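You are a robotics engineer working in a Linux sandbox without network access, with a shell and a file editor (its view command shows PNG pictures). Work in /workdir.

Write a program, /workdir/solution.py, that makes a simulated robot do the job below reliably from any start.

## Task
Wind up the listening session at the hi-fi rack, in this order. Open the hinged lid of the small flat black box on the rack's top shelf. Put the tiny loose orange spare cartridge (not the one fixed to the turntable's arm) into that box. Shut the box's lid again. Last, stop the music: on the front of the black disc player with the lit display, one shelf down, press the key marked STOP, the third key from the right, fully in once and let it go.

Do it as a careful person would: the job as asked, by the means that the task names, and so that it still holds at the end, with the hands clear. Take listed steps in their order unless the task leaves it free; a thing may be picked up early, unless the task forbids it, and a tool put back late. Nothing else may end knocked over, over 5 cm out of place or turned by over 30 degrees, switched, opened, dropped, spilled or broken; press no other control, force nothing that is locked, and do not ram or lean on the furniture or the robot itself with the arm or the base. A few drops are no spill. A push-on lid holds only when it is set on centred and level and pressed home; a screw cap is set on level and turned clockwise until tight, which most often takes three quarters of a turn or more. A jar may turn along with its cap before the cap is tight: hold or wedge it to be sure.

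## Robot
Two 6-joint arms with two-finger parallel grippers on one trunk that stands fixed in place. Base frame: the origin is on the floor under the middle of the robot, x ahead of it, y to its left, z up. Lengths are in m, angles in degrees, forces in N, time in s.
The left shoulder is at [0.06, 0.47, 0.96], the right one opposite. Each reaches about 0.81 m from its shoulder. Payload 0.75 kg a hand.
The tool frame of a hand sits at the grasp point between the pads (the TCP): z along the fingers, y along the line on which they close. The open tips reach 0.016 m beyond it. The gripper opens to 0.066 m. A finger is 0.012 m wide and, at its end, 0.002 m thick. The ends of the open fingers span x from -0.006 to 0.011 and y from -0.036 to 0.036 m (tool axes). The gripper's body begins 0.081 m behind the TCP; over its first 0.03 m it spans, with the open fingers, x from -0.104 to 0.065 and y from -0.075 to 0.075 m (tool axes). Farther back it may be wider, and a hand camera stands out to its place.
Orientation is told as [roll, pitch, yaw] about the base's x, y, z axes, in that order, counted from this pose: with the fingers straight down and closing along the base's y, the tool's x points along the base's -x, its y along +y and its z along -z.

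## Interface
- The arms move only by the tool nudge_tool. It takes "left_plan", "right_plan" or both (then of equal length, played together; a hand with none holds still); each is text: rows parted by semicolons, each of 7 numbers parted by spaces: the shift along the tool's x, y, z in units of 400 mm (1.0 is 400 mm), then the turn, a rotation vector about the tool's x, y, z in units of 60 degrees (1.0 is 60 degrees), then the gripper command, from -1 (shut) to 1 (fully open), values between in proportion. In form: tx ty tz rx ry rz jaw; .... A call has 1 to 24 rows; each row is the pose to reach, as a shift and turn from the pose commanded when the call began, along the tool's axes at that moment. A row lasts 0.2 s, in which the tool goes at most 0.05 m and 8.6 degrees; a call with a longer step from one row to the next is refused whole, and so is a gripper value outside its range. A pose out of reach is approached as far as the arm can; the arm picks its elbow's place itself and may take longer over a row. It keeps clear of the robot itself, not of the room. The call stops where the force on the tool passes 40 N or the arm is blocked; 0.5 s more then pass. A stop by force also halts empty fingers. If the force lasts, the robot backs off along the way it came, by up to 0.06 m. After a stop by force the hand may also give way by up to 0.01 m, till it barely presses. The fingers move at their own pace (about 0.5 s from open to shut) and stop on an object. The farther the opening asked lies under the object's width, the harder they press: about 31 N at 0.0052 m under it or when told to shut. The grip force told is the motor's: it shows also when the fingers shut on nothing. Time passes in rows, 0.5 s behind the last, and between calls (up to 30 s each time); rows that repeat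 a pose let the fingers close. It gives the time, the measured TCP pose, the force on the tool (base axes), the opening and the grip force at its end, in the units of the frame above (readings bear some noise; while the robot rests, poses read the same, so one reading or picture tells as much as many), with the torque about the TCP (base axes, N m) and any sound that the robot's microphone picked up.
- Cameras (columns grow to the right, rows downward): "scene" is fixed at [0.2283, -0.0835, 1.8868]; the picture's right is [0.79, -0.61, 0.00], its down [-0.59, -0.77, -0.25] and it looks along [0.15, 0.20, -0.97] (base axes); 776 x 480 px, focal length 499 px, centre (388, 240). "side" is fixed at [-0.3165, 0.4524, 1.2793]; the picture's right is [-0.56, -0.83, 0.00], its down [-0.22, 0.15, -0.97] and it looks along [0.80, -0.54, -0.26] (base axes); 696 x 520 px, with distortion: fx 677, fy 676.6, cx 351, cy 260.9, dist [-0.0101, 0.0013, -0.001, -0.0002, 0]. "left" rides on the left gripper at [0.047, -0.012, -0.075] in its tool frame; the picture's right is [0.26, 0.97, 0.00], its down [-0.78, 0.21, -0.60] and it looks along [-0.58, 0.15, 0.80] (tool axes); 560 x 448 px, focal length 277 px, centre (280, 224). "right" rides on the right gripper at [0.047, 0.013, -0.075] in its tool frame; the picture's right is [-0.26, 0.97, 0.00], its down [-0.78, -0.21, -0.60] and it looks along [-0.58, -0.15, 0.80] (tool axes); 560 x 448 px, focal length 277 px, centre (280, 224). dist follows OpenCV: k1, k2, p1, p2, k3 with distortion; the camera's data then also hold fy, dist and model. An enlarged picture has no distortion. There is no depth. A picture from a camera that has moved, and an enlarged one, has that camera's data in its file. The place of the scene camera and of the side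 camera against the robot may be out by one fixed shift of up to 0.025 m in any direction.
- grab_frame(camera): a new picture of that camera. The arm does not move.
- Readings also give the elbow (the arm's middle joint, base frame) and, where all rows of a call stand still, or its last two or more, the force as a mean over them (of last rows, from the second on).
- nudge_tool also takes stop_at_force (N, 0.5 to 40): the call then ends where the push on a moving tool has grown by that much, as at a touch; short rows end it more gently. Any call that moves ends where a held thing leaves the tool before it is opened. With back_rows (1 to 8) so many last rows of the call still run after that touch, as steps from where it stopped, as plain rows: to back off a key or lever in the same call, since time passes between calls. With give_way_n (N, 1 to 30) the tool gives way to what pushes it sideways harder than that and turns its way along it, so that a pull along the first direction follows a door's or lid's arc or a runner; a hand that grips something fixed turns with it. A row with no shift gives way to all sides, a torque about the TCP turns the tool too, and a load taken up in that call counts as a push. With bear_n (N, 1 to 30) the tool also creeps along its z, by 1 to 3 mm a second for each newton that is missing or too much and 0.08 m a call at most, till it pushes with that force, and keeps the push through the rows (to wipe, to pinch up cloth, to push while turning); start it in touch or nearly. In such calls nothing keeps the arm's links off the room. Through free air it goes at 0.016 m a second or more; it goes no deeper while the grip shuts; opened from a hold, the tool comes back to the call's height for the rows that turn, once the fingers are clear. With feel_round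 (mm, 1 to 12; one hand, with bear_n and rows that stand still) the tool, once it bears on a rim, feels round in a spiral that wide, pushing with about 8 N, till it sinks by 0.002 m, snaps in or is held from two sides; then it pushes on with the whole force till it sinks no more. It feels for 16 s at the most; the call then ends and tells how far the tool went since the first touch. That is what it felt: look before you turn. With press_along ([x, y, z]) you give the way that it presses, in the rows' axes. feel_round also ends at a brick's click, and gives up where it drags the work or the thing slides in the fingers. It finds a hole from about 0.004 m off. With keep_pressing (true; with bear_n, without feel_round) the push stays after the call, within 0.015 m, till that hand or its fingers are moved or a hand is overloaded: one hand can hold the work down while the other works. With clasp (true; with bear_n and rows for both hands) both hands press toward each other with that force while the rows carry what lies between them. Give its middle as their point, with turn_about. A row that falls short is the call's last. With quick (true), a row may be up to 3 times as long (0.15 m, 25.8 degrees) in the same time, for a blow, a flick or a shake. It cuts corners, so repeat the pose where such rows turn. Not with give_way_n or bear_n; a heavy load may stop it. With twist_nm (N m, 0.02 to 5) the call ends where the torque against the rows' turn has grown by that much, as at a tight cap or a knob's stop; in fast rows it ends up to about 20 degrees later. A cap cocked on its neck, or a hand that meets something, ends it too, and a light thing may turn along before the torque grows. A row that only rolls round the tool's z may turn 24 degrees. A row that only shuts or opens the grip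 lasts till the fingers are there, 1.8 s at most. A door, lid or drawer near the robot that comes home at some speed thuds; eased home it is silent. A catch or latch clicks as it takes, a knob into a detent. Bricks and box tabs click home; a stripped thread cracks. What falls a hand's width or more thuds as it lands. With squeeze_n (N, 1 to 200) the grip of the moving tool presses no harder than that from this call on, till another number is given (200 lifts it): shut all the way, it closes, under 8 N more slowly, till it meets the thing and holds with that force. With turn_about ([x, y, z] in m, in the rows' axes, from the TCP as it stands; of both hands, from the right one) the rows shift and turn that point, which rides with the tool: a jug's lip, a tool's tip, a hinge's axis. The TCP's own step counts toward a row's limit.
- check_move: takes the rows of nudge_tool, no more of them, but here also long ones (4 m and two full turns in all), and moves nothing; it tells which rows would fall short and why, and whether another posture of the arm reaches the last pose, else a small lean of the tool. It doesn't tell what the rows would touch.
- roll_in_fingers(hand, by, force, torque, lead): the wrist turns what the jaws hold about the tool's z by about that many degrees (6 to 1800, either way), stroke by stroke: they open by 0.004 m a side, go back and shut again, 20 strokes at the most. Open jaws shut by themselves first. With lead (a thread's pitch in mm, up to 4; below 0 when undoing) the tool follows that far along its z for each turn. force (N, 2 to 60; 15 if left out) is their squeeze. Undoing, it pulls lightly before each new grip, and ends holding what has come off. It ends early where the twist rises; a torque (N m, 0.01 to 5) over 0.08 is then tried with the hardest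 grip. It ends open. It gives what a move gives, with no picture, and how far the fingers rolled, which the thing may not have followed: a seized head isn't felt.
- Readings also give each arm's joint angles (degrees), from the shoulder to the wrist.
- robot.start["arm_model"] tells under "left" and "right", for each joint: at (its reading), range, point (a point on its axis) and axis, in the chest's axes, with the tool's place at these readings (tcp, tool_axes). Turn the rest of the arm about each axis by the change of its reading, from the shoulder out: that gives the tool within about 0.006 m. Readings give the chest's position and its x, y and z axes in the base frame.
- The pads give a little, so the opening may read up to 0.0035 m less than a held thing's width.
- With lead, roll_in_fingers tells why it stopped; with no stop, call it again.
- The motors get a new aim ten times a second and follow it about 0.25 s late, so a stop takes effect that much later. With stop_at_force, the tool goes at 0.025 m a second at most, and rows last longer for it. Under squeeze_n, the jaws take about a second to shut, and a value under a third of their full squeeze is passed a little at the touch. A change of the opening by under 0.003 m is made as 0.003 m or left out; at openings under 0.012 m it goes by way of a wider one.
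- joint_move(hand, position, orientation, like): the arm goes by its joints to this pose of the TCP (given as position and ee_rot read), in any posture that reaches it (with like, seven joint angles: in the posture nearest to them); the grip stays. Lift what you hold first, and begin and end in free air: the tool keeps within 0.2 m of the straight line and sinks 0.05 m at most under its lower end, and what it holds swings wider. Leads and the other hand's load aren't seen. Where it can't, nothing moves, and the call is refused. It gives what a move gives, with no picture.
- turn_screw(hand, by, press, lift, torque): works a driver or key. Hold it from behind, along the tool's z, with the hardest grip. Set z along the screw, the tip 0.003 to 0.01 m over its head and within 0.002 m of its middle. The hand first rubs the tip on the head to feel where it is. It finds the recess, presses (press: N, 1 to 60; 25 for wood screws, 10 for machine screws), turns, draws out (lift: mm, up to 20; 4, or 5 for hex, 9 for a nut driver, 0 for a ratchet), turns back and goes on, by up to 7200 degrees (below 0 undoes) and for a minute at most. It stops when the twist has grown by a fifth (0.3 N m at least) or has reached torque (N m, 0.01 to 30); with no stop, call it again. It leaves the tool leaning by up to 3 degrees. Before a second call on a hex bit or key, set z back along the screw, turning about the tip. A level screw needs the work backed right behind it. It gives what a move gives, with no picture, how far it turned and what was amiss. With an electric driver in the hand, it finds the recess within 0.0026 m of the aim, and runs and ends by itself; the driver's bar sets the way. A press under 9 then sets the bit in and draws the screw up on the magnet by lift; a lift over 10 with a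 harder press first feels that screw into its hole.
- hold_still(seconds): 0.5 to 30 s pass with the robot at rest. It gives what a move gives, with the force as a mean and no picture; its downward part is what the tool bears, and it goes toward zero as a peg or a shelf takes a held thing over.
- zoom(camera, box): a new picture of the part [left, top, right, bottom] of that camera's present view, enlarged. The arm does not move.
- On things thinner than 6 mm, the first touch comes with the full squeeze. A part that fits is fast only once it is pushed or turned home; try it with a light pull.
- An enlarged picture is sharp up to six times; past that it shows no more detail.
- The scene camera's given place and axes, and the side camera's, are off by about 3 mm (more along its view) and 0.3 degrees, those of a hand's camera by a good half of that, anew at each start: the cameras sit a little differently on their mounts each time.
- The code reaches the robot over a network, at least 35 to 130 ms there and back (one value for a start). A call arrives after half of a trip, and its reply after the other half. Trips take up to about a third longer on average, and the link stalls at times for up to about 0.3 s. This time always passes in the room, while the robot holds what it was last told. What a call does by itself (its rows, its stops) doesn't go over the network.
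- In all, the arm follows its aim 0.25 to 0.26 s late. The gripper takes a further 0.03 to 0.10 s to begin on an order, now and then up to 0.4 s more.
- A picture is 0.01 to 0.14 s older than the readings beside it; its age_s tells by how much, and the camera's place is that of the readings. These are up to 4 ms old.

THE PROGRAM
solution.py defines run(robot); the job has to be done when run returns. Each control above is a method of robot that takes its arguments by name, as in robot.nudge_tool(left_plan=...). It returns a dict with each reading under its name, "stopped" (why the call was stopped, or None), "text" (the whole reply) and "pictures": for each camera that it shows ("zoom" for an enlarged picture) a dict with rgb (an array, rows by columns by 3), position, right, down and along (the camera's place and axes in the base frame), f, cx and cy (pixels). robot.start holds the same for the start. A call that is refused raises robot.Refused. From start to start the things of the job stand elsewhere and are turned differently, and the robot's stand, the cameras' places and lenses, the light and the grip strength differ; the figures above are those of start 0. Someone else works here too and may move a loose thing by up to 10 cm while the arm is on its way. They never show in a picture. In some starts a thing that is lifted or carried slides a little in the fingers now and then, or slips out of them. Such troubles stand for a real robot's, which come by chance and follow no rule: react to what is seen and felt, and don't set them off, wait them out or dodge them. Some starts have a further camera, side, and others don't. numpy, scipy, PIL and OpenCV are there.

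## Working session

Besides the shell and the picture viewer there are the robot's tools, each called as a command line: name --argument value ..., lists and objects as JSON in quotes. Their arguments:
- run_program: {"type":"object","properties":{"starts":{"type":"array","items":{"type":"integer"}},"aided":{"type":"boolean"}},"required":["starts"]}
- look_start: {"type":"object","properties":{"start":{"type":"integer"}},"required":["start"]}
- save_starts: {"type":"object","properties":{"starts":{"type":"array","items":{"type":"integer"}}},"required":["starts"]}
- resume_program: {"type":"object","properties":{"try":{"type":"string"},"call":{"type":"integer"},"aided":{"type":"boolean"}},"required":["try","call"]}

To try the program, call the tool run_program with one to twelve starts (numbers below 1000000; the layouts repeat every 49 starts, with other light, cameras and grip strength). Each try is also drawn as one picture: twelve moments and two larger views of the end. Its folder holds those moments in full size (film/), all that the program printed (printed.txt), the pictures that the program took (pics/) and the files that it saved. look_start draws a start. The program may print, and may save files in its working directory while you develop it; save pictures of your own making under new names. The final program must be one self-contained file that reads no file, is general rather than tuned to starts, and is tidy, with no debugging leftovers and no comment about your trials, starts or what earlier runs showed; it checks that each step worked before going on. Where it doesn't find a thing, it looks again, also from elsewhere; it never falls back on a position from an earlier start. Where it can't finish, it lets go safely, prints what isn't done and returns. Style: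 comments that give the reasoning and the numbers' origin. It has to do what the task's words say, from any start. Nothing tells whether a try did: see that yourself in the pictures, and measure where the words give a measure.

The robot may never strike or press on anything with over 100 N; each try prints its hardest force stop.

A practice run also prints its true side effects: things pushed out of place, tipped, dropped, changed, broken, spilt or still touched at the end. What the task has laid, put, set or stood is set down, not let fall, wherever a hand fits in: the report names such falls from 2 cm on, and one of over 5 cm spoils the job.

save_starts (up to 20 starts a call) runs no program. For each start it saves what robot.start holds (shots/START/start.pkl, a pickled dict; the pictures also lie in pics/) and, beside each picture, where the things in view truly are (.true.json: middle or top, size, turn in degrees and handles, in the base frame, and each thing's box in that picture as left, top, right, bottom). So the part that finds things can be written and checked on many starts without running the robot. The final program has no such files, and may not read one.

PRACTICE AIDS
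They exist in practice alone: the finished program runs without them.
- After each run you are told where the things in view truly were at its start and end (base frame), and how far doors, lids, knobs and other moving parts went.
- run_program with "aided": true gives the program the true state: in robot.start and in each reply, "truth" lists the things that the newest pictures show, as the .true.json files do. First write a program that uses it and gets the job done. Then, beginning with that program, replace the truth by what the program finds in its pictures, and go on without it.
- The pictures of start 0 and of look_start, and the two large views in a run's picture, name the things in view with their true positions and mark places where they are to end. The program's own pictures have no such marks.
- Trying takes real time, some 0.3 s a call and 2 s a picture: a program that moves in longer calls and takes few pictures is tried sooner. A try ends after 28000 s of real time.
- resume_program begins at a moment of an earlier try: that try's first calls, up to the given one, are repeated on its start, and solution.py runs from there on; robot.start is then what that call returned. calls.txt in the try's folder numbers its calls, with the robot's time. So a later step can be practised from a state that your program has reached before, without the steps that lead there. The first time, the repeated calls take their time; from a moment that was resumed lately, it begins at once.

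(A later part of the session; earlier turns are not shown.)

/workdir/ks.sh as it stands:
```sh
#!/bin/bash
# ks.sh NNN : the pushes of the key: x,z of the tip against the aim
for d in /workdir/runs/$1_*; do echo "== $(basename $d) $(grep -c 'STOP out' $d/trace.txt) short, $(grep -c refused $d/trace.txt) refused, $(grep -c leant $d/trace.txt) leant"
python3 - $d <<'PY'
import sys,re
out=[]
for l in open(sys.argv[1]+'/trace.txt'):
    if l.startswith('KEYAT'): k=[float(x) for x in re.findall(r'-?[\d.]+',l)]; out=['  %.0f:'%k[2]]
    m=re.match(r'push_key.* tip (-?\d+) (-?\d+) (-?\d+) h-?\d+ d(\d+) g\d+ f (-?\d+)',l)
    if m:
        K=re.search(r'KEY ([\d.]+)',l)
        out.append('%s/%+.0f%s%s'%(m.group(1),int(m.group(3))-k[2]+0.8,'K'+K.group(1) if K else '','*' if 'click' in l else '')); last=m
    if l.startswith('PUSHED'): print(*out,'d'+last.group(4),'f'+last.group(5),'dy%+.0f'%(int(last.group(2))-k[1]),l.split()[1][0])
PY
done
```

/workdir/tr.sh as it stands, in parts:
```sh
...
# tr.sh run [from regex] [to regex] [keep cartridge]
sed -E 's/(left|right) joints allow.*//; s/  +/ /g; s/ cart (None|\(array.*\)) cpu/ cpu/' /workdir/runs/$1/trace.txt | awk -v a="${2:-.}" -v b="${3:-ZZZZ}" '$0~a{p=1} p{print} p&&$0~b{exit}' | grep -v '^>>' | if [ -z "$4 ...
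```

run_program --starts '[172,174,176,169,163,98,266,100]' --aided true

```text
start 172: the program ran to its end; ended at 172 s after 115 calls; force stops 0; side effects: none; picture: runs/085_start172/film.png
truly, at the start (base frame, m): stylus box lid middle [0.529, 0.195, 0.916], turned to -0.0 degrees (shut 0.0, open 105.0); spare cartridge middle [0.504, -0.124, 0.893], turned 179.0 degrees; stylus box middle [0.53, 0.195, 0.899], turned -90.0 degrees; disc player stop key middle [0.548, -0.208, 0.701], slid to -0.0 (shut 0.0, open 0.002); brass weight middle [0.565, 0.086, 0.986], turned -90.0 degrees; black turntable speed key middle [0.565, -0.221, 0.98], slid to -0.0 (shut 0.0, open 0.002); black turntable start key middle [0.565, -0.261, 0.98], slid to -0.0 (shut 0.0, open 0.002); fir cone middle [0.603, 0.822, 0.967], turned -86.0 degrees
truly, at the end (base frame, m): stylus box lid middle [0.529, 0.195, 0.916], turned to -0.0 degrees (shut 0.0, open 105.0); spare cartridge middle [0.504, -0.124, 0.893], turned 179.0 degrees; stylus box middle [0.53, 0.195, 0.899], turned -90.0 degrees; disc player stop key middle [0.548, -0.208, 0.701], slid to -0.0 (shut 0.0, open 0.002); black turntable start key middle [0.565, -0.261, 0.98], slid to -0.0 (shut 0.0, open 0.002)
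truly, parts that move: stylus box lid turns from 0 (shut) to 105 (open) degrees: -0 at the start, -0 to -0 on the way, -0 at the end; disc player stop key slides from 0 (shut) to 2 (open) mm: -0 at the start, -0 to 2 on the way, -0 at the end; black turntable speed key slides from 0 (shut) to 2 (open) mm: -0 at the start, -0 to -0 on the way, -0 at the end; black turntable start key slides from 0 (shut) to 2 (open) mm: -0 at the start, -0 to -0 on the way, -0 at the end; turntable lid turns from 0 (shut) to 75 (open) degrees: -0 at the start, -0 to -0 on the way, -0 at the end; black turntable platter turns from 0 (shut) to 360 (open) degrees: -0 at the start, -0 to -0 on the way, -0 at the end; disc tray slides from 0 (shut) to 150 (open) mm: 0 at the start, 0 to 0 on the way, 0 at the end; disc player open key slides from 0 (shut) to 2 (open) mm: -0 at the start, -0 to -0 on the way, -0 at the end

start 174: the program ran to its end; ended at 179 s after 114 calls; force stops 0; side effects: none; picture: runs/085_start174/film.png
truly, at the start (base frame, m): stylus box lid middle [0.533, 0.257, 0.916], turned to -0.0 degrees (shut 0.0, open 105.0); spare cartridge middle [0.507, -0.08, 0.893], turned -90.0 degrees; stylus box middle [0.532, 0.257, 0.899], turned 101.0 degrees; disc player stop key middle [0.548, -0.158, 0.701], slid to -0.0 (shut 0.0, open 0.002); brass weight middle [0.565, 0.136, 0.986], turned -90.0 degrees; black turntable speed key middle [0.565, -0.171, 0.98], slid to -0.0 (shut 0.0, open 0.002); black turntable start key middle [0.565, -0.211, 0.98], slid to -0.0 (shut 0.0, open 0.002); turntable lid middle [0.721, -0.046, 1.028], turned to -0.0 degrees (shut 0.0, open 75.0)
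truly, at the end (base frame, m): stylus box lid middle [0.533, 0.257, 0.916], turned to -0.0 degrees (shut 0.0, open 105.0); spare cartridge middle [0.507, -0.08, 0.893], turned -90.0 degrees; stylus box middle [0.532, 0.257, 0.899], turned 101.0 degrees; disc player stop key middle [0.548, -0.158, 0.701], slid to -0.0 (shut 0.0, open 0.002)
truly, parts that move: stylus box lid turns from 0 (shut) to 105 (open) degrees: -0 at the start, -0 to -0 on the way, -0 at the end; disc player stop key slides from 0 (shut) to 2 (open) mm: -0 at the start, -0 to 2 on the way, -0 at the end; black turntable speed key slides from 0 (shut) to 2 (open) mm: -0 at the start, -0 to -0 on the way, -0 at the end; black turntable start key slides from 0 (shut) to 2 (open) mm: -0 at the start, -0 to -0 on the way, -0 at the end; turntable lid turns from 0 (shut) to 75 (open) degrees: -0 at the start, -0 to -0 on the way, -0 at the end; black turntable platter turns from 0 (shut) to 360 (open) degrees: -0 at the start, -0 to -0 on the way, -0 at the end; disc tray slides from 0 (shut) to 150 (open) mm: 0 at the start, 0 to 0 on the way, 0 at the end; disc player open key slides from 0 (shut) to 2 (open) mm: -0 at the start, -0 to -0 on the way, -0 at the end

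start 176: the program ran to its end; ended at 185 s after 119 calls; force stops 0; side effects: none; picture: runs/085_start176/film.png
truly, at the start (base frame, m): stylus box lid middle [0.529, 0.195, 0.916], turned to -0.0 degrees (shut 0.0, open 105.0); spare cartridge middle [0.5, -0.23, 0.893], turned -12.0 degrees; stylus box middle [0.53, 0.195, 0.899], turned -90.0 degrees; disc player stop key middle [0.548, -0.208, 0.701], slid to -0.0 (shut 0.0, open 0.002); brass weight middle [0.565, 0.086, 0.986], turned -90.0 degrees; black turntable speed key middle [0.565, -0.221, 0.98], slid to -0.0 (shut 0.0, open 0.002); black turntable start key middle [0.565, -0.261, 0.98], slid to -0.0 (shut 0.0, open 0.002)
truly, at the end (base frame, m): stylus box lid middle [0.529, 0.195, 0.916], turned to -0.0 degrees (shut 0.0, open 105.0); spare cartridge middle [0.5, -0.23, 0.893], turned -12.0 degrees; stylus box middle [0.53, 0.195, 0.899], turned -90.0 degrees; disc player stop key middle [0.548, -0.208, 0.701], slid to -0.0 (shut 0.0, open 0.002); black turntable start key middle [0.565, -0.261, 0.98], slid to -0.0 (shut 0.0, open 0.002)
truly, parts that move: stylus box lid turns from 0 (shut) to 105 (open) degrees: -0 at the start, -0 to -0 on the way, -0 at the end; disc player stop key slides from 0 (shut) to 2 (open) mm: -0 at the start, -0 to 2 on the way, -0 at the end; black turntable speed key slides from 0 (shut) to 2 (open) mm: -0 at the start, -0 to -0 on the way, -0 at the end; black turntable start key slides from 0 (shut) to 2 (open) mm: -0 at the start, -0 to -0 on the way, -0 at the end; turntable lid turns from 0 (shut) to 75 (open) degrees: -0 at the start, -0 to -0 on the way, -0 at the end; black turntable platter turns from 0 (shut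) to 360 (open) degrees: -0 at the start, -0 to -0 on the way, -0 at the end; disc tray slides from 0 (shut) to 150 (open) mm: 0 at the start, 0 to 0 on the way, 0 at the end; disc player open key slides from 0 (shut) to 2 (open) mm: -0 at the start, -0 to -0 on the way, -0 at the end

start 169: the program ran to its end; ended at 174 s after 116 calls; force stops 0; side effects: none; picture: runs/085_start169/film.png
truly, at the start (base frame, m): stylus box lid middle [0.569, 0.263, 0.916], turned to -0.0 degrees (shut 0.0, open 105.0); spare cartridge middle [0.506, 0.036, 0.893], turned -5.0 degrees; stylus box middle [0.568, 0.263, 0.899], turned 98.0 degrees; disc player stop key middle [0.548, -0.158, 0.701], slid to -0.0 (shut 0.0, open 0.002); black turntable start key middle [0.565, -0.211, 0.98], slid to -0.0 (shut 0.0, open 0.002); black turntable speed key middle [0.565, -0.171, 0.98], slid to -0.0 (shut 0.0, open 0.002)
truly, at the end (base frame, m): stylus box lid middle [0.569, 0.263, 0.916], turned to -0.0 degrees (shut 0.0, open 105.0); spare cartridge middle [0.506, 0.036, 0.893], turned -5.0 degrees; stylus box middle [0.568, 0.263, 0.899], turned 98.0 degrees; disc player stop key middle [0.548, -0.158, 0.701], slid to -0.0 (shut 0.0, open 0.002)
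truly, parts that move: stylus box lid turns from 0 (shut) to 105 (open) degrees: -0 at the start, -0 to -0 on the way, -0 at the end; disc player stop key slides from 0 (shut) to 2 (open) mm: -0 at the start, -0 to 2 on the way, -0 at the end; black turntable start key slides from 0 (shut) to 2 (open) mm: -0 at the start, -0 to -0 on the way, -0 at the end; black turntable speed key slides from 0 (shut) to 2 (open) mm: -0 at the start, -0 to -0 on the way, -0 at the end; turntable lid turns from 0 (shut) to 75 (open) degrees: -0 at the start, -0 to -0 on the way, -0 at the end; black turntable platter turns from 0 (shut) to 360 (open) degrees: -0 at the start, -0 to -0 on the way, -0 at the end; disc tray slides from 0 (shut) to 150 (open) mm: 0 at the start, 0 to 0 on the way, 0 at the end; disc player power key slides from 0 (shut) to 2 (open) mm: -0 at the start, -0 to -0 on the way, -0 at the end

start 163: the program ran to its end; ended at 174 s after 117 calls; force stops 0; side effects: none; picture: runs/085_start163/film.png
truly, at the start (base frame, m): stylus box lid middle [0.529, 0.295, 0.916], turned to -0.0 degrees (shut 0.0, open 105.0); spare cartridge middle [0.501, 0.048, 0.893], turned 1.0 degrees; stylus box middle [0.53, 0.295, 0.899], turned -90.0 degrees; disc player stop key middle [0.548, -0.108, 0.701], slid to -0.0 (shut 0.0, open 0.002); brass weight middle [0.565, 0.186, 0.986], turned -90.0 degrees; fir cone middle [0.601, -0.728, 0.967], turned -96.0 degrees; black turntable start key middle [0.565, -0.161, 0.98], slid to -0.0 (shut 0.0, open 0.002)
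truly, at the end (base frame, m): stylus box lid middle [0.529, 0.295, 0.916], turned to -0.0 degrees (shut 0.0, open 105.0); spare cartridge middle [0.501, 0.048, 0.893], turned 1.0 degrees; stylus box middle [0.53, 0.295, 0.899], turned -90.0 degrees; disc player stop key middle [0.548, -0.108, 0.701], slid to -0.0 (shut 0.0, open 0.002)
truly, parts that move: stylus box lid turns from 0 (shut) to 105 (open) degrees: -0 at the start, -0 to -0 on the way, -0 at the end; disc player stop key slides from 0 (shut) to 2 (open) mm: -0 at the start, -0 to 2 on the way, -0 at the end; black turntable start key slides from 0 (shut) to 2 (open) mm: -0 at the start, -0 to -0 on the way, -0 at the end; turntable lid turns from 0 (shut) to 75 (open) degrees: -0 at the start, -0 to -0 on the way, -0 at the end; black turntable platter turns from 0 (shut) to 360 (open) degrees: -0 at the start, -0 to -0 on the way, -0 at the end; black turntable speed key slides from 0 (shut) to 2 (open) mm: -0 at the start, -0 to -0 on the way, -0 at the end; disc player open key slides from 0 (shut) to 2 (open) mm: -0 at the start, -0 to -0 on the way, -0 at the end; disc tray slides from 0 (shut) to 150 (open) mm: 0 at the start, 0 to 0 on the way, 0 at the end

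start 98: the program ran to its end; ended at 169 s after 114 calls; force stops 0; side effects: none; picture: runs/085_start98/film.png
truly, at the start (base frame, m): stylus box lid middle [0.475, 0.267, 0.916], turned to -0.0 degrees (shut 0.0, open 105.0); spare cartridge middle [0.453, -0.126, 0.893], turned -163.0 degrees; stylus box middle [0.476, 0.267, 0.899], turned -90.0 degrees; disc player stop key middle [0.498, -0.158, 0.701], slid to -0.0 (shut 0.0, open 0.002); brass weight middle [0.515, 0.136, 0.986], turned -90.0 degrees; black turntable speed key middle [0.515, -0.171, 0.98], slid to -0.0 (shut 0.0, open 0.002); black turntable start key middle [0.515, -0.211, 0.98], slid to -0.0 (shut 0.0, open 0.002); turntable lid middle [0.671, -0.046, 1.028], turned to -0.0 degrees (shut 0.0, open 75.0); record middle [0.69, 0.004, 0.995], turned -90.0 degrees; black turntable platter middle [0.69, 0.004, 0.981], turned to -0.0 degrees (shut 0.0, open 360.0); fir cone middle [0.55, -0.14, 0.789], turned -88.0 degrees; black turntable middle [0.677, -0.046, 0.952], turned -90.0 degrees; fir cone middle [0.54, 0.035, 0.791], turned -86.0 degrees
truly, at the end (base frame, m): stylus box lid middle [0.475, 0.267, 0.916], turned to -0.0 degrees (shut 0.0, open 105.0); spare cartridge middle [0.453, -0.126, 0.893], turned -163.0 degrees; stylus box middle [0.476, 0.267, 0.899], turned -90.0 degrees; disc player stop key middle [0.498, -0.158, 0.701], slid to -0.0 (shut 0.0, open 0.002); black turntable start key middle [0.515, -0.211, 0.98], slid to -0.0 (shut 0.0, open 0.002)
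truly, parts that move: stylus box lid turns from 0 (shut) to 105 (open) degrees: -0 at the start, -0 to -0 on the way, -0 at the end; disc player stop key slides from 0 (shut) to 2 (open) mm: -0 at the start, -0 to 2 on the way, -0 at the end; black turntable speed key slides from 0 (shut) to 2 (open) mm: -0 at the start, -0 to -0 on the way, -0 at the end; black turntable start key slides from 0 (shut) to 2 (open) mm: -0 at the start, -0 to -0 on the way, -0 at the end; turntable lid turns from 0 (shut) to 75 (open) degrees: -0 at the start, -0 to -0 on the way, -0 at the end; black turntable platter turns from 0 (shut) to 360 (open) degrees: -0 at the start, -0 to -0 on the way, -0 at the end; disc tray slides from 0 (shut) to 150 (open) mm: 0 at the start, 0 to 0 on the way, 0 at the end; disc player open key slides from 0 (shut) to 2 (open) mm: -0 at the start, -0 to -0 on the way, -0 at the end

start 266: the program ran to its end; ended at 220 s after 178 calls; force stops 0; side effects: none; picture: runs/085_start266/film.png
truly, at the start (base frame, m): stylus box lid middle [0.329, 0.195, 0.916], turned to -0.0 degrees (shut 0.0, open 105.0); spare cartridge middle [0.304, -0.172, 0.893], turned -166.0 degrees; stylus box middle [0.33, 0.195, 0.899], turned -90.0 degrees; disc player stop key middle [0.348, -0.208, 0.701], slid to -0.0 (shut 0.0, open 0.002); brass weight middle [0.365, 0.086, 0.986], turned -90.0 degrees; black turntable speed key middle [0.365, -0.221, 0.98], slid to -0.0 (shut 0.0, open 0.002); black turntable start key middle [0.365, -0.261, 0.98], slid to -0.0 (shut 0.0, open 0.002); turntable lid middle [0.521, -0.096, 1.028], turned to -0.0 degrees (shut 0.0, open 75.0); record middle [0.54, -0.046, 0.995], turned -90.0 degrees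; black turntable platter middle [0.54, -0.046, 0.981], turned to -0.0 degrees (shut 0.0, open 360.0); black turntable middle [0.527, -0.096, 0.952], turned -90.0 degrees; black turntable cue lever middle [0.582, -0.276, 0.985], turned to -0.0 degrees (shut 0.0, open 50.0); black turntable arm tube middle [0.636, -0.246, 1.022], turned to -0.1 degrees (shut 0.0, open 14.0); black turntable tonearm middle [0.643, -0.246, 1.016], turned to -0.0 degrees (shut 0.0, open 51.0); disc player open key middle [0.348, -0.08, 0.701], slid to -0.0 (shut 0.0, open 0.002); disc player play key middle [0.348, -0.13, 0.701], slid to -0.0 (shut 0.0, open 0.002)
truly, at the end (base frame, m): stylus box lid middle [0.329, 0.195, 0.916], turned to -0.0 degrees (shut 0.0, open 105.0); spare cartridge middle [0.304, -0.172, 0.893], turned -166.0 degrees; stylus box middle [0.33, 0.195, 0.899], turned -90.0 degrees; disc player stop key middle [0.348, -0.208, 0.701], slid to -0.0 (shut 0.0, open 0.002); disc player open key middle [0.348, -0.08, 0.701], slid to -0.0 (shut 0.0, open 0.002); disc player play key middle [0.348, -0.13, 0.701], slid to -0.0 (shut 0.0, open 0.002); disc player pause key middle [0.348, -0.17, 0.701], slid to -0.0 (shut 0.0, open 0.002); fir cone middle [0.39, -0.015, 0.791], turned -86.0 degrees; fir cone middle [0.445, -0.088, 0.79], turned -93.0 degrees; disc player back key middle [0.348, -0.248, 0.701], slid to -0.0 (shut 0.0, open 0.002); disc tray middle [0.441, 0.025, 0.726], slid to 0.0 (shut 0.0, open 0.15); disc player power key middle [0.348, 0.085, 0.675], slid to -0.0 (shut 0.0, open 0.002); disc player next key middle [0.348, -0.284, 0.701], slid to -0.0 (shut 0.0, open 0.002); disc player middle [0.525, -0.1, 0.698], turned -90.0 degrees; red ornament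 middle [0.35, -0.349, 0.649], turned -90.0 degrees; black turntable speed key middle [0.365, -0.221, 0.98], slid to -0.0 (shut 0.0, open 0.002)
truly, parts that move: stylus box lid turns from 0 (shut) to 105 (open) degrees: -0 at the start, -0 to -0 on the way, -0 at the end; disc player stop key slides from 0 (shut) to 2 (open) mm: -0 at the start, -0 to 2 on the way, -0 at the end; black turntable speed key slides from 0 (shut) to 2 (open) mm: -0 at the start, -0 to -0 on the way, -0 at the end; black turntable start key slides from 0 (shut) to 2 (open) mm: -0 at the start, -0 to -0 on the way, -0 at the end; turntable lid turns from 0 (shut) to 75 (open) degrees: -0 at the start, -0 to -0 on the way, -0 at the end; black turntable platter turns from 0 (shut) to 360 (open) degrees: -0 at the start, -0 to -0 on the way, -0 at the end; black turntable cue lever turns from 0 (shut) to 50 (open) degrees: -0 at the start, -0 to -0 on the way, -0 at the end; black turntable arm tube turns from 0 (shut) to 14 (open) degrees: -0.1 at the start, -0.1 to -0.1 on the way, -0.1 at the end

start 100: the program ran to its end; ended at 187 s after 114 calls; force stops 0; side effects: none; picture: runs/085_start100/film.png
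truly, at the start (base frame, m): stylus box lid middle [0.392, 0.167, 0.916], turned to -0.0 degrees (shut 0.0, open 105.0); spare cartridge middle [0.357, -0.18, 0.893], turned -90.0 degrees; stylus box middle [0.391, 0.167, 0.899], turned 85.0 degrees; disc player stop key middle [0.398, -0.258, 0.701], slid to -0.0 (shut 0.0, open 0.002); brass weight middle [0.415, 0.036, 0.986], turned -90.0 degrees; black turntable speed key middle [0.415, -0.271, 0.98], slid to -0.0 (shut 0.0, open 0.002); black turntable start key middle [0.415, -0.311, 0.98], slid to -0.0 (shut 0.0, open 0.002); turntable lid middle [0.571, -0.146, 1.028], turned to -0.0 degrees (shut 0.0, open 75.0); record middle [0.59, -0.096, 0.995], turned -90.0 degrees; black turntable platter middle [0.59, -0.096, 0.981], turned to -0.0 degrees (shut 0.0, open 360.0); black turntable middle [0.577, -0.146, 0.952], turned -90.0 degrees; fir cone middle [0.45, -0.24, 0.789], turned -88.0 degrees
truly, at the end (base frame, m): stylus box lid middle [0.392, 0.167, 0.916], turned to -0.0 degrees (shut 0.0, open 105.0); spare cartridge middle [0.357, -0.18, 0.893], turned -90.0 degrees; stylus box middle [0.391, 0.167, 0.899], turned 85.0 degrees; disc player stop key middle [0.398, -0.258, 0.701], slid to -0.0 (shut 0.0, open 0.002); black turntable start key middle [0.415, -0.311, 0.98], slid to -0.0 (shut 0.0, open 0.002); black turntable speed key middle [0.415, -0.271, 0.98], slid to -0.0 (shut 0.0, open 0.002)
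truly, parts that move: stylus box lid turns from 0 (shut) to 105 (open) degrees: -0 at the start, -0 to -0 on the way, -0 at the end; disc player stop key slides from 0 (shut) to 2 (open) mm: -0 at the start, -0 to 2 on the way, -0 at the end; black turntable speed key slides from 0 (shut) to 2 (open) mm: -0 at the start, -0 to -0 on the way, -0 at the end; black turntable start key slides from 0 (shut) to 2 (open) mm: -0 at the start, -0 to -0 on the way, -0 at the end; turntable lid turns from 0 (shut) to 75 (open) degrees: -0 at the start, -0 to -0 on the way, -0 at the end; black turntable platter turns from 0 (shut) to 360 (open) degrees: -0 at the start, -0 to -0 on the way, -0 at the end; disc player open key slides from 0 (shut) to 2 (open) mm: -0 at the start, -0 to -0 on the way, -0 at the end; disc tray slides from 0 (shut) to 150 (open) mm: 0 at the start, 0 to 0 on the way, 0 at the end
```

```bash
cd /workdir; ./ks.sh 085; grep -c line_up runs/085_*/trace.txt
```

```text
== 085_start100 0 short, 0 refused, 0 leant
  -189: 11/+0 14/-1 15/-2K1.2* 17/-4K2.0 d50 f-12 dy-0 T
  -188: 12/+0 14/+0 16/-1K1.7* 17/-2K2.0 d50 f-15 dy+1 T
  -189: 12/+0 14/+0 16/+0K1.6* 16/-2K2.0 d50 f-14 dy+1 T
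  -189: 12/+1 14/-0 16/-0K2.0* 17/-0K2.0 d49 f-16 dy-0 T
== 085_start163 0 short, 0 refused, 0 leant
  -185: 13/-0 16/+1 16/-0 18/-2K1.5* 19/-0K2.0 d25 f-21 dy+8 T
  -185: 13/-0 16/-1 16/-2 18/-3K1.5* 19/-2K2.0 d25 f-17 dy+4 T
  -185: 12/-0 16/-0 17/-1K0.2 18/-3K1.7* 19/-4K2.0 d26 f-15 dy+4 T
  -185: 12/+1 16/-0 17/-0K0.6 18/-2K1.9* 19/-3K2.0 d26 f-17 dy+4 T
== 085_start169 0 short, 0 refused, 0 leant
  -182: 13/+0 15/+1 17/+0K0.2 19/-1K2.0* 20/-3K2.0 d25 f-15 dy+4 T
  -182: 13/+1 16/+1 18/-0K0.6 19/-1K2.0* 19/-3K2.0 d25 f-14 dy+4 T
  -182: 13/-0 16/-0 18/-1K0.7 19/-2K2.0* 19/-3K2.0 d25 f-18 dy+5 T
  -182: 13/-0 16/-0 18/-0K0.7 19/-2K2.0* 19/-4K2.0 d25 f-16 dy+5 T
== 085_start172 0 short, 0 refused, 0 leant
  -186: 13/-1 15/+0 18/-1 19/-2K0.9* 20/-5K2.0 d25 f-12 dy+1 T
  -186: 12/+0 16/+0 18/+0 19/-2K0.8* 21/-3K2.0 d25 f-17 dy+3 T
  -186: 12/-1 16/+0 18/-1 19/-2K1.2* 21/-3K2.0 d25 f-17 dy+3 T
  -185: 12/+0 15/+0 18/+0 19/-2K0.8* 21/-3K2.0 d26 f-15 dy+3 T
== 085_start174 0 short, 0 refused, 0 leant
  -185: 14/-1 16/-1 17/-2K1.5* 18/-3K2.0 d25 f-17 dy+7 T
  -185: 14/-1 16/-1 17/-2K1.0* 18/-2K2.0 d25 f-14 dy+5 T
  -185: 13/+1 15/+1 16/-0K1.0* 18/+1K2.0 d25 f-20 dy+9 T
  -185: 14/-1 16/-2K0.3 18/-3K1.8* 19/-6K1.7 d26 f-9 dy+2 T
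== 085_start176 0 short, 0 refused, 0 leant
  -183: 12/-1 16/-1 19/+0 21/-1 22/-3K1.2* 24/-5K2.0 d25 f-18 dy+2 T
  -183: 14/+0 16/-1 20/+0 21/-1 23/-3K1.4* 23/-4K2.0 d25 f-18 dy+4 T
  -183: 13/-0 17/-0 20/-0 21/-1 23/-1K1.2* 23/-3K2.0 d26 f-17 dy+4 T
  -182: 14/+0 17/+0 20/+0 21/-1K0.2 23/-2K1.7* 24/-4K2.0 d26 f-21 dy+5 T
== 085_start266 2 short, 21 refused, 0 leant
  -187: 12/-0 15/-0 18/-0K0.2 19/-1K2.0* 20/-2K2.0 d55 f-16 dy+1 T
  -187: 12/-0 15/-1 17/-1 20/-1K1.8* 20/-1K2.0 d55 f-13 dy+1 T
  -187: 12/-0 15/-0 17/-0 19/-0K1.7* 20/-1K2.0 d55 f-14 dy+2 T
  -187: 12/-1 15/-1 17/-1 19/-1K1.6* 20/-2K2.0 d55 f-15 dy+2 T
== 085_start98 0 short, 0 refused, 0 leant
  -184: 13/+0 16/-1 18/-2K1.1* 19/-3K2.0 d25 f-13 dy+4 T
  -184: 12/-1 15/+0 17/+0K0.8 19/-2K2.0* 19/-3K2.0 d25 f-12 dy+5 T
  -184: 13/+0 15/+1 18/+0K0.8 19/-1K2.0* 19/-2K2.0 d25 f-14 dy+4 T
  -184: 13/+0 16/+0 17/-1K0.6 19/-2K2.0* 19/-3K2.0 d25 f-13 dy+5 T
runs/085_start100/trace.txt:5
runs/085_start163/trace.txt:7
runs/085_start169/trace.txt:6
runs/085_start172/trace.txt:5
runs/085_start174/trace.txt:8
runs/085_start176/trace.txt:5
runs/085_start266/trace.txt:5
runs/085_start98/trace.txt:5
```

```bash
cd /workdir; for d in runs/080_* runs/083_* runs/084_* runs/085_*; do n=$(grep -c 'STOP out' $d/trace.txt); t=$(grep -c ' h1[0-9][0-9] d8' $d/trace.txt); c=$(grep 'CAL right' $d/trace.txt | grep -o '\[[^[]*\]' | tail -1); [ "$n$t" != 00 ] && echo $d short $n $c; done; grep -E 'thread|refused|TEXT|back_out' runs/085_start266/trace.txt | sed -E 's/\| box.*lid -?0.0//; s/(left|right) joints allow.*//; s/\| c [-0-9 ]*y[-0-9]* t[0-9]+//' | cut -c1-170 | uniq -c | sed -n '18,75p'
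```

```text
runs/080_start100 short 0 [-2.5 3.5 -1.5]
runs/080_start105 short 0 [-7.5 2. -2.5]
runs/080_start118 short 0 [ 0.5 -5. -1. ]
runs/080_start152 short 3 [-6. 1.5 0. ]
runs/080_start165 short 5 [-3.5 9.5 -1. ]
runs/080_start168 short 1 [-2. 0.5 -2. ]
runs/080_start201 short 5 [-5. -4. 1.]
runs/080_start214 short 5 [-5. 0.5 -3. ]
runs/080_start217 short 4 [-1.5 2.5 -4.5]
runs/083_start250 short 1 [-4. 0. 0.]
runs/083_start263 short 0 [-4.5 6. -3.5]
runs/083_start266 short 1 [-3.5 2. -0.5]
runs/083_start299 short 1 [-2. 0. -1.]
runs/083_start312 short 0 [-1.5 2. -2.5]
runs/083_start315 short 0 [-2. 3. -3.5]
runs/084_start100 short 0 [-1.5 3. -2.5]
runs/084_start105 short 0 [-7.5 1. -1.5]
runs/084_start250 short 1 [-3.5 -0.5 -0.5]
runs/084_start266 short 0 [-2. 5.5 -2.5]
runs/084_start299 short 0 [-3.5 -3. -0.5]
runs/085_start100 short 0 [-2. 2.5 -1.5]
runs/085_start266 short 2 [-2.5 5. -0.5]
      1 thread:1400      r n4  t115 tip -98 -235 -114 h4 d78 g0 f -2 -5 4   
      1 thread:1400      r n4  t117 tip -106 -237 -124 h5 d83 g0 f -5 -12 3   
      1 thread:1400      r n4  t118 tip -113 -237 -131 h13 d87 g0 f -5 -10 3   
      1 thread:1400      r n4  t120 tip -119 -237 -139 h171 d87 g0 f -5 -12 3   
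      1 thread:1400      r n4  t121 tip -129 -236 -142 h176 d81 g0 f -6 -12 3   
      1 thread:1400      r n4  t123 tip -130 -236 -141 h178 d76 g0 f -7 -12 3   
      1 thread:1400      r n4  t124 tip -121 -236 -143 h178 d76 g0 f -5 -9 5   
      1 thread:1400      r n4  t126 tip -104 -235 -146 h175 d80 g0 f 5 10 -4   
      1 thread:1400      r n4  t128 tip -89 -236 -148 h173 d84 g0 f 2 4 -3   
      6    refused
      1 TEXT right hand out of reach, approached as far as the arm can: row 1 (row 1: the arm would meet the robot's body; short by 0.004 m and 0.0 degrees) 
      1 thread:1400      r n5  t130 tip -86 -236 -148 h174 d85 g0 f -1 -1 -1   STOP out of reach 
      1 TEXT right hand out of reach, approached as far as the arm can: row 1 (row 1: the arm would meet the robot's body; short by 0.008 m and 1.0 degrees) 
      1 back_out:1415    r n10 t132 tip -86 -237 -148 h174 d85 g0 f -1 -1 -1   STOP out of reach 
      6    refused
      1 thread:1400      r n4  t134 tip -75 -237 -150 h160 d88 g0 f -1 0 5   
      5    refused
      1 thread:1400      r n4  t136 tip -64 -236 -157 h9 d86 g0 f -1 0 7   
      3    refused
      1 thread:1400      r n4  t138 tip -53 -237 -164 h4 d81 g0 f 2 2 6   
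      1    refused
      1 thread:1400      r n4  t140 tip -45 -236 -170 h2 d77 g0 f 1 3 5   
      1 thread:1400      r n4  t142 tip -35 -237 -174 h1 d72 g0 f 1 1 3   
      1 thread:1400      r n4  t143 tip -26 -237 -179 h1 d68 g0 f 2 3 5   
      1 thread:1400      r n4  t145 tip -17 -238 -185 h1 d64 g0 f 1 0 4   
      1 thread:1400      r n4  t146 tip -12 -235 -191 h1 d61 g0 f -2 -11 7   
      1 thread:1400      r n3  t148 tip -4 -238 -186 h0 d55 g0 f 2 2 4   
      1 thread:1402      r n16 t152 tip -3 -353 -189 h0 d55 g0 f 3 9 -11   
      1 back_out:1415    r n23 t220 tip -19 -240 -187 h0 d65 g0 f 0 -1 -8   
```

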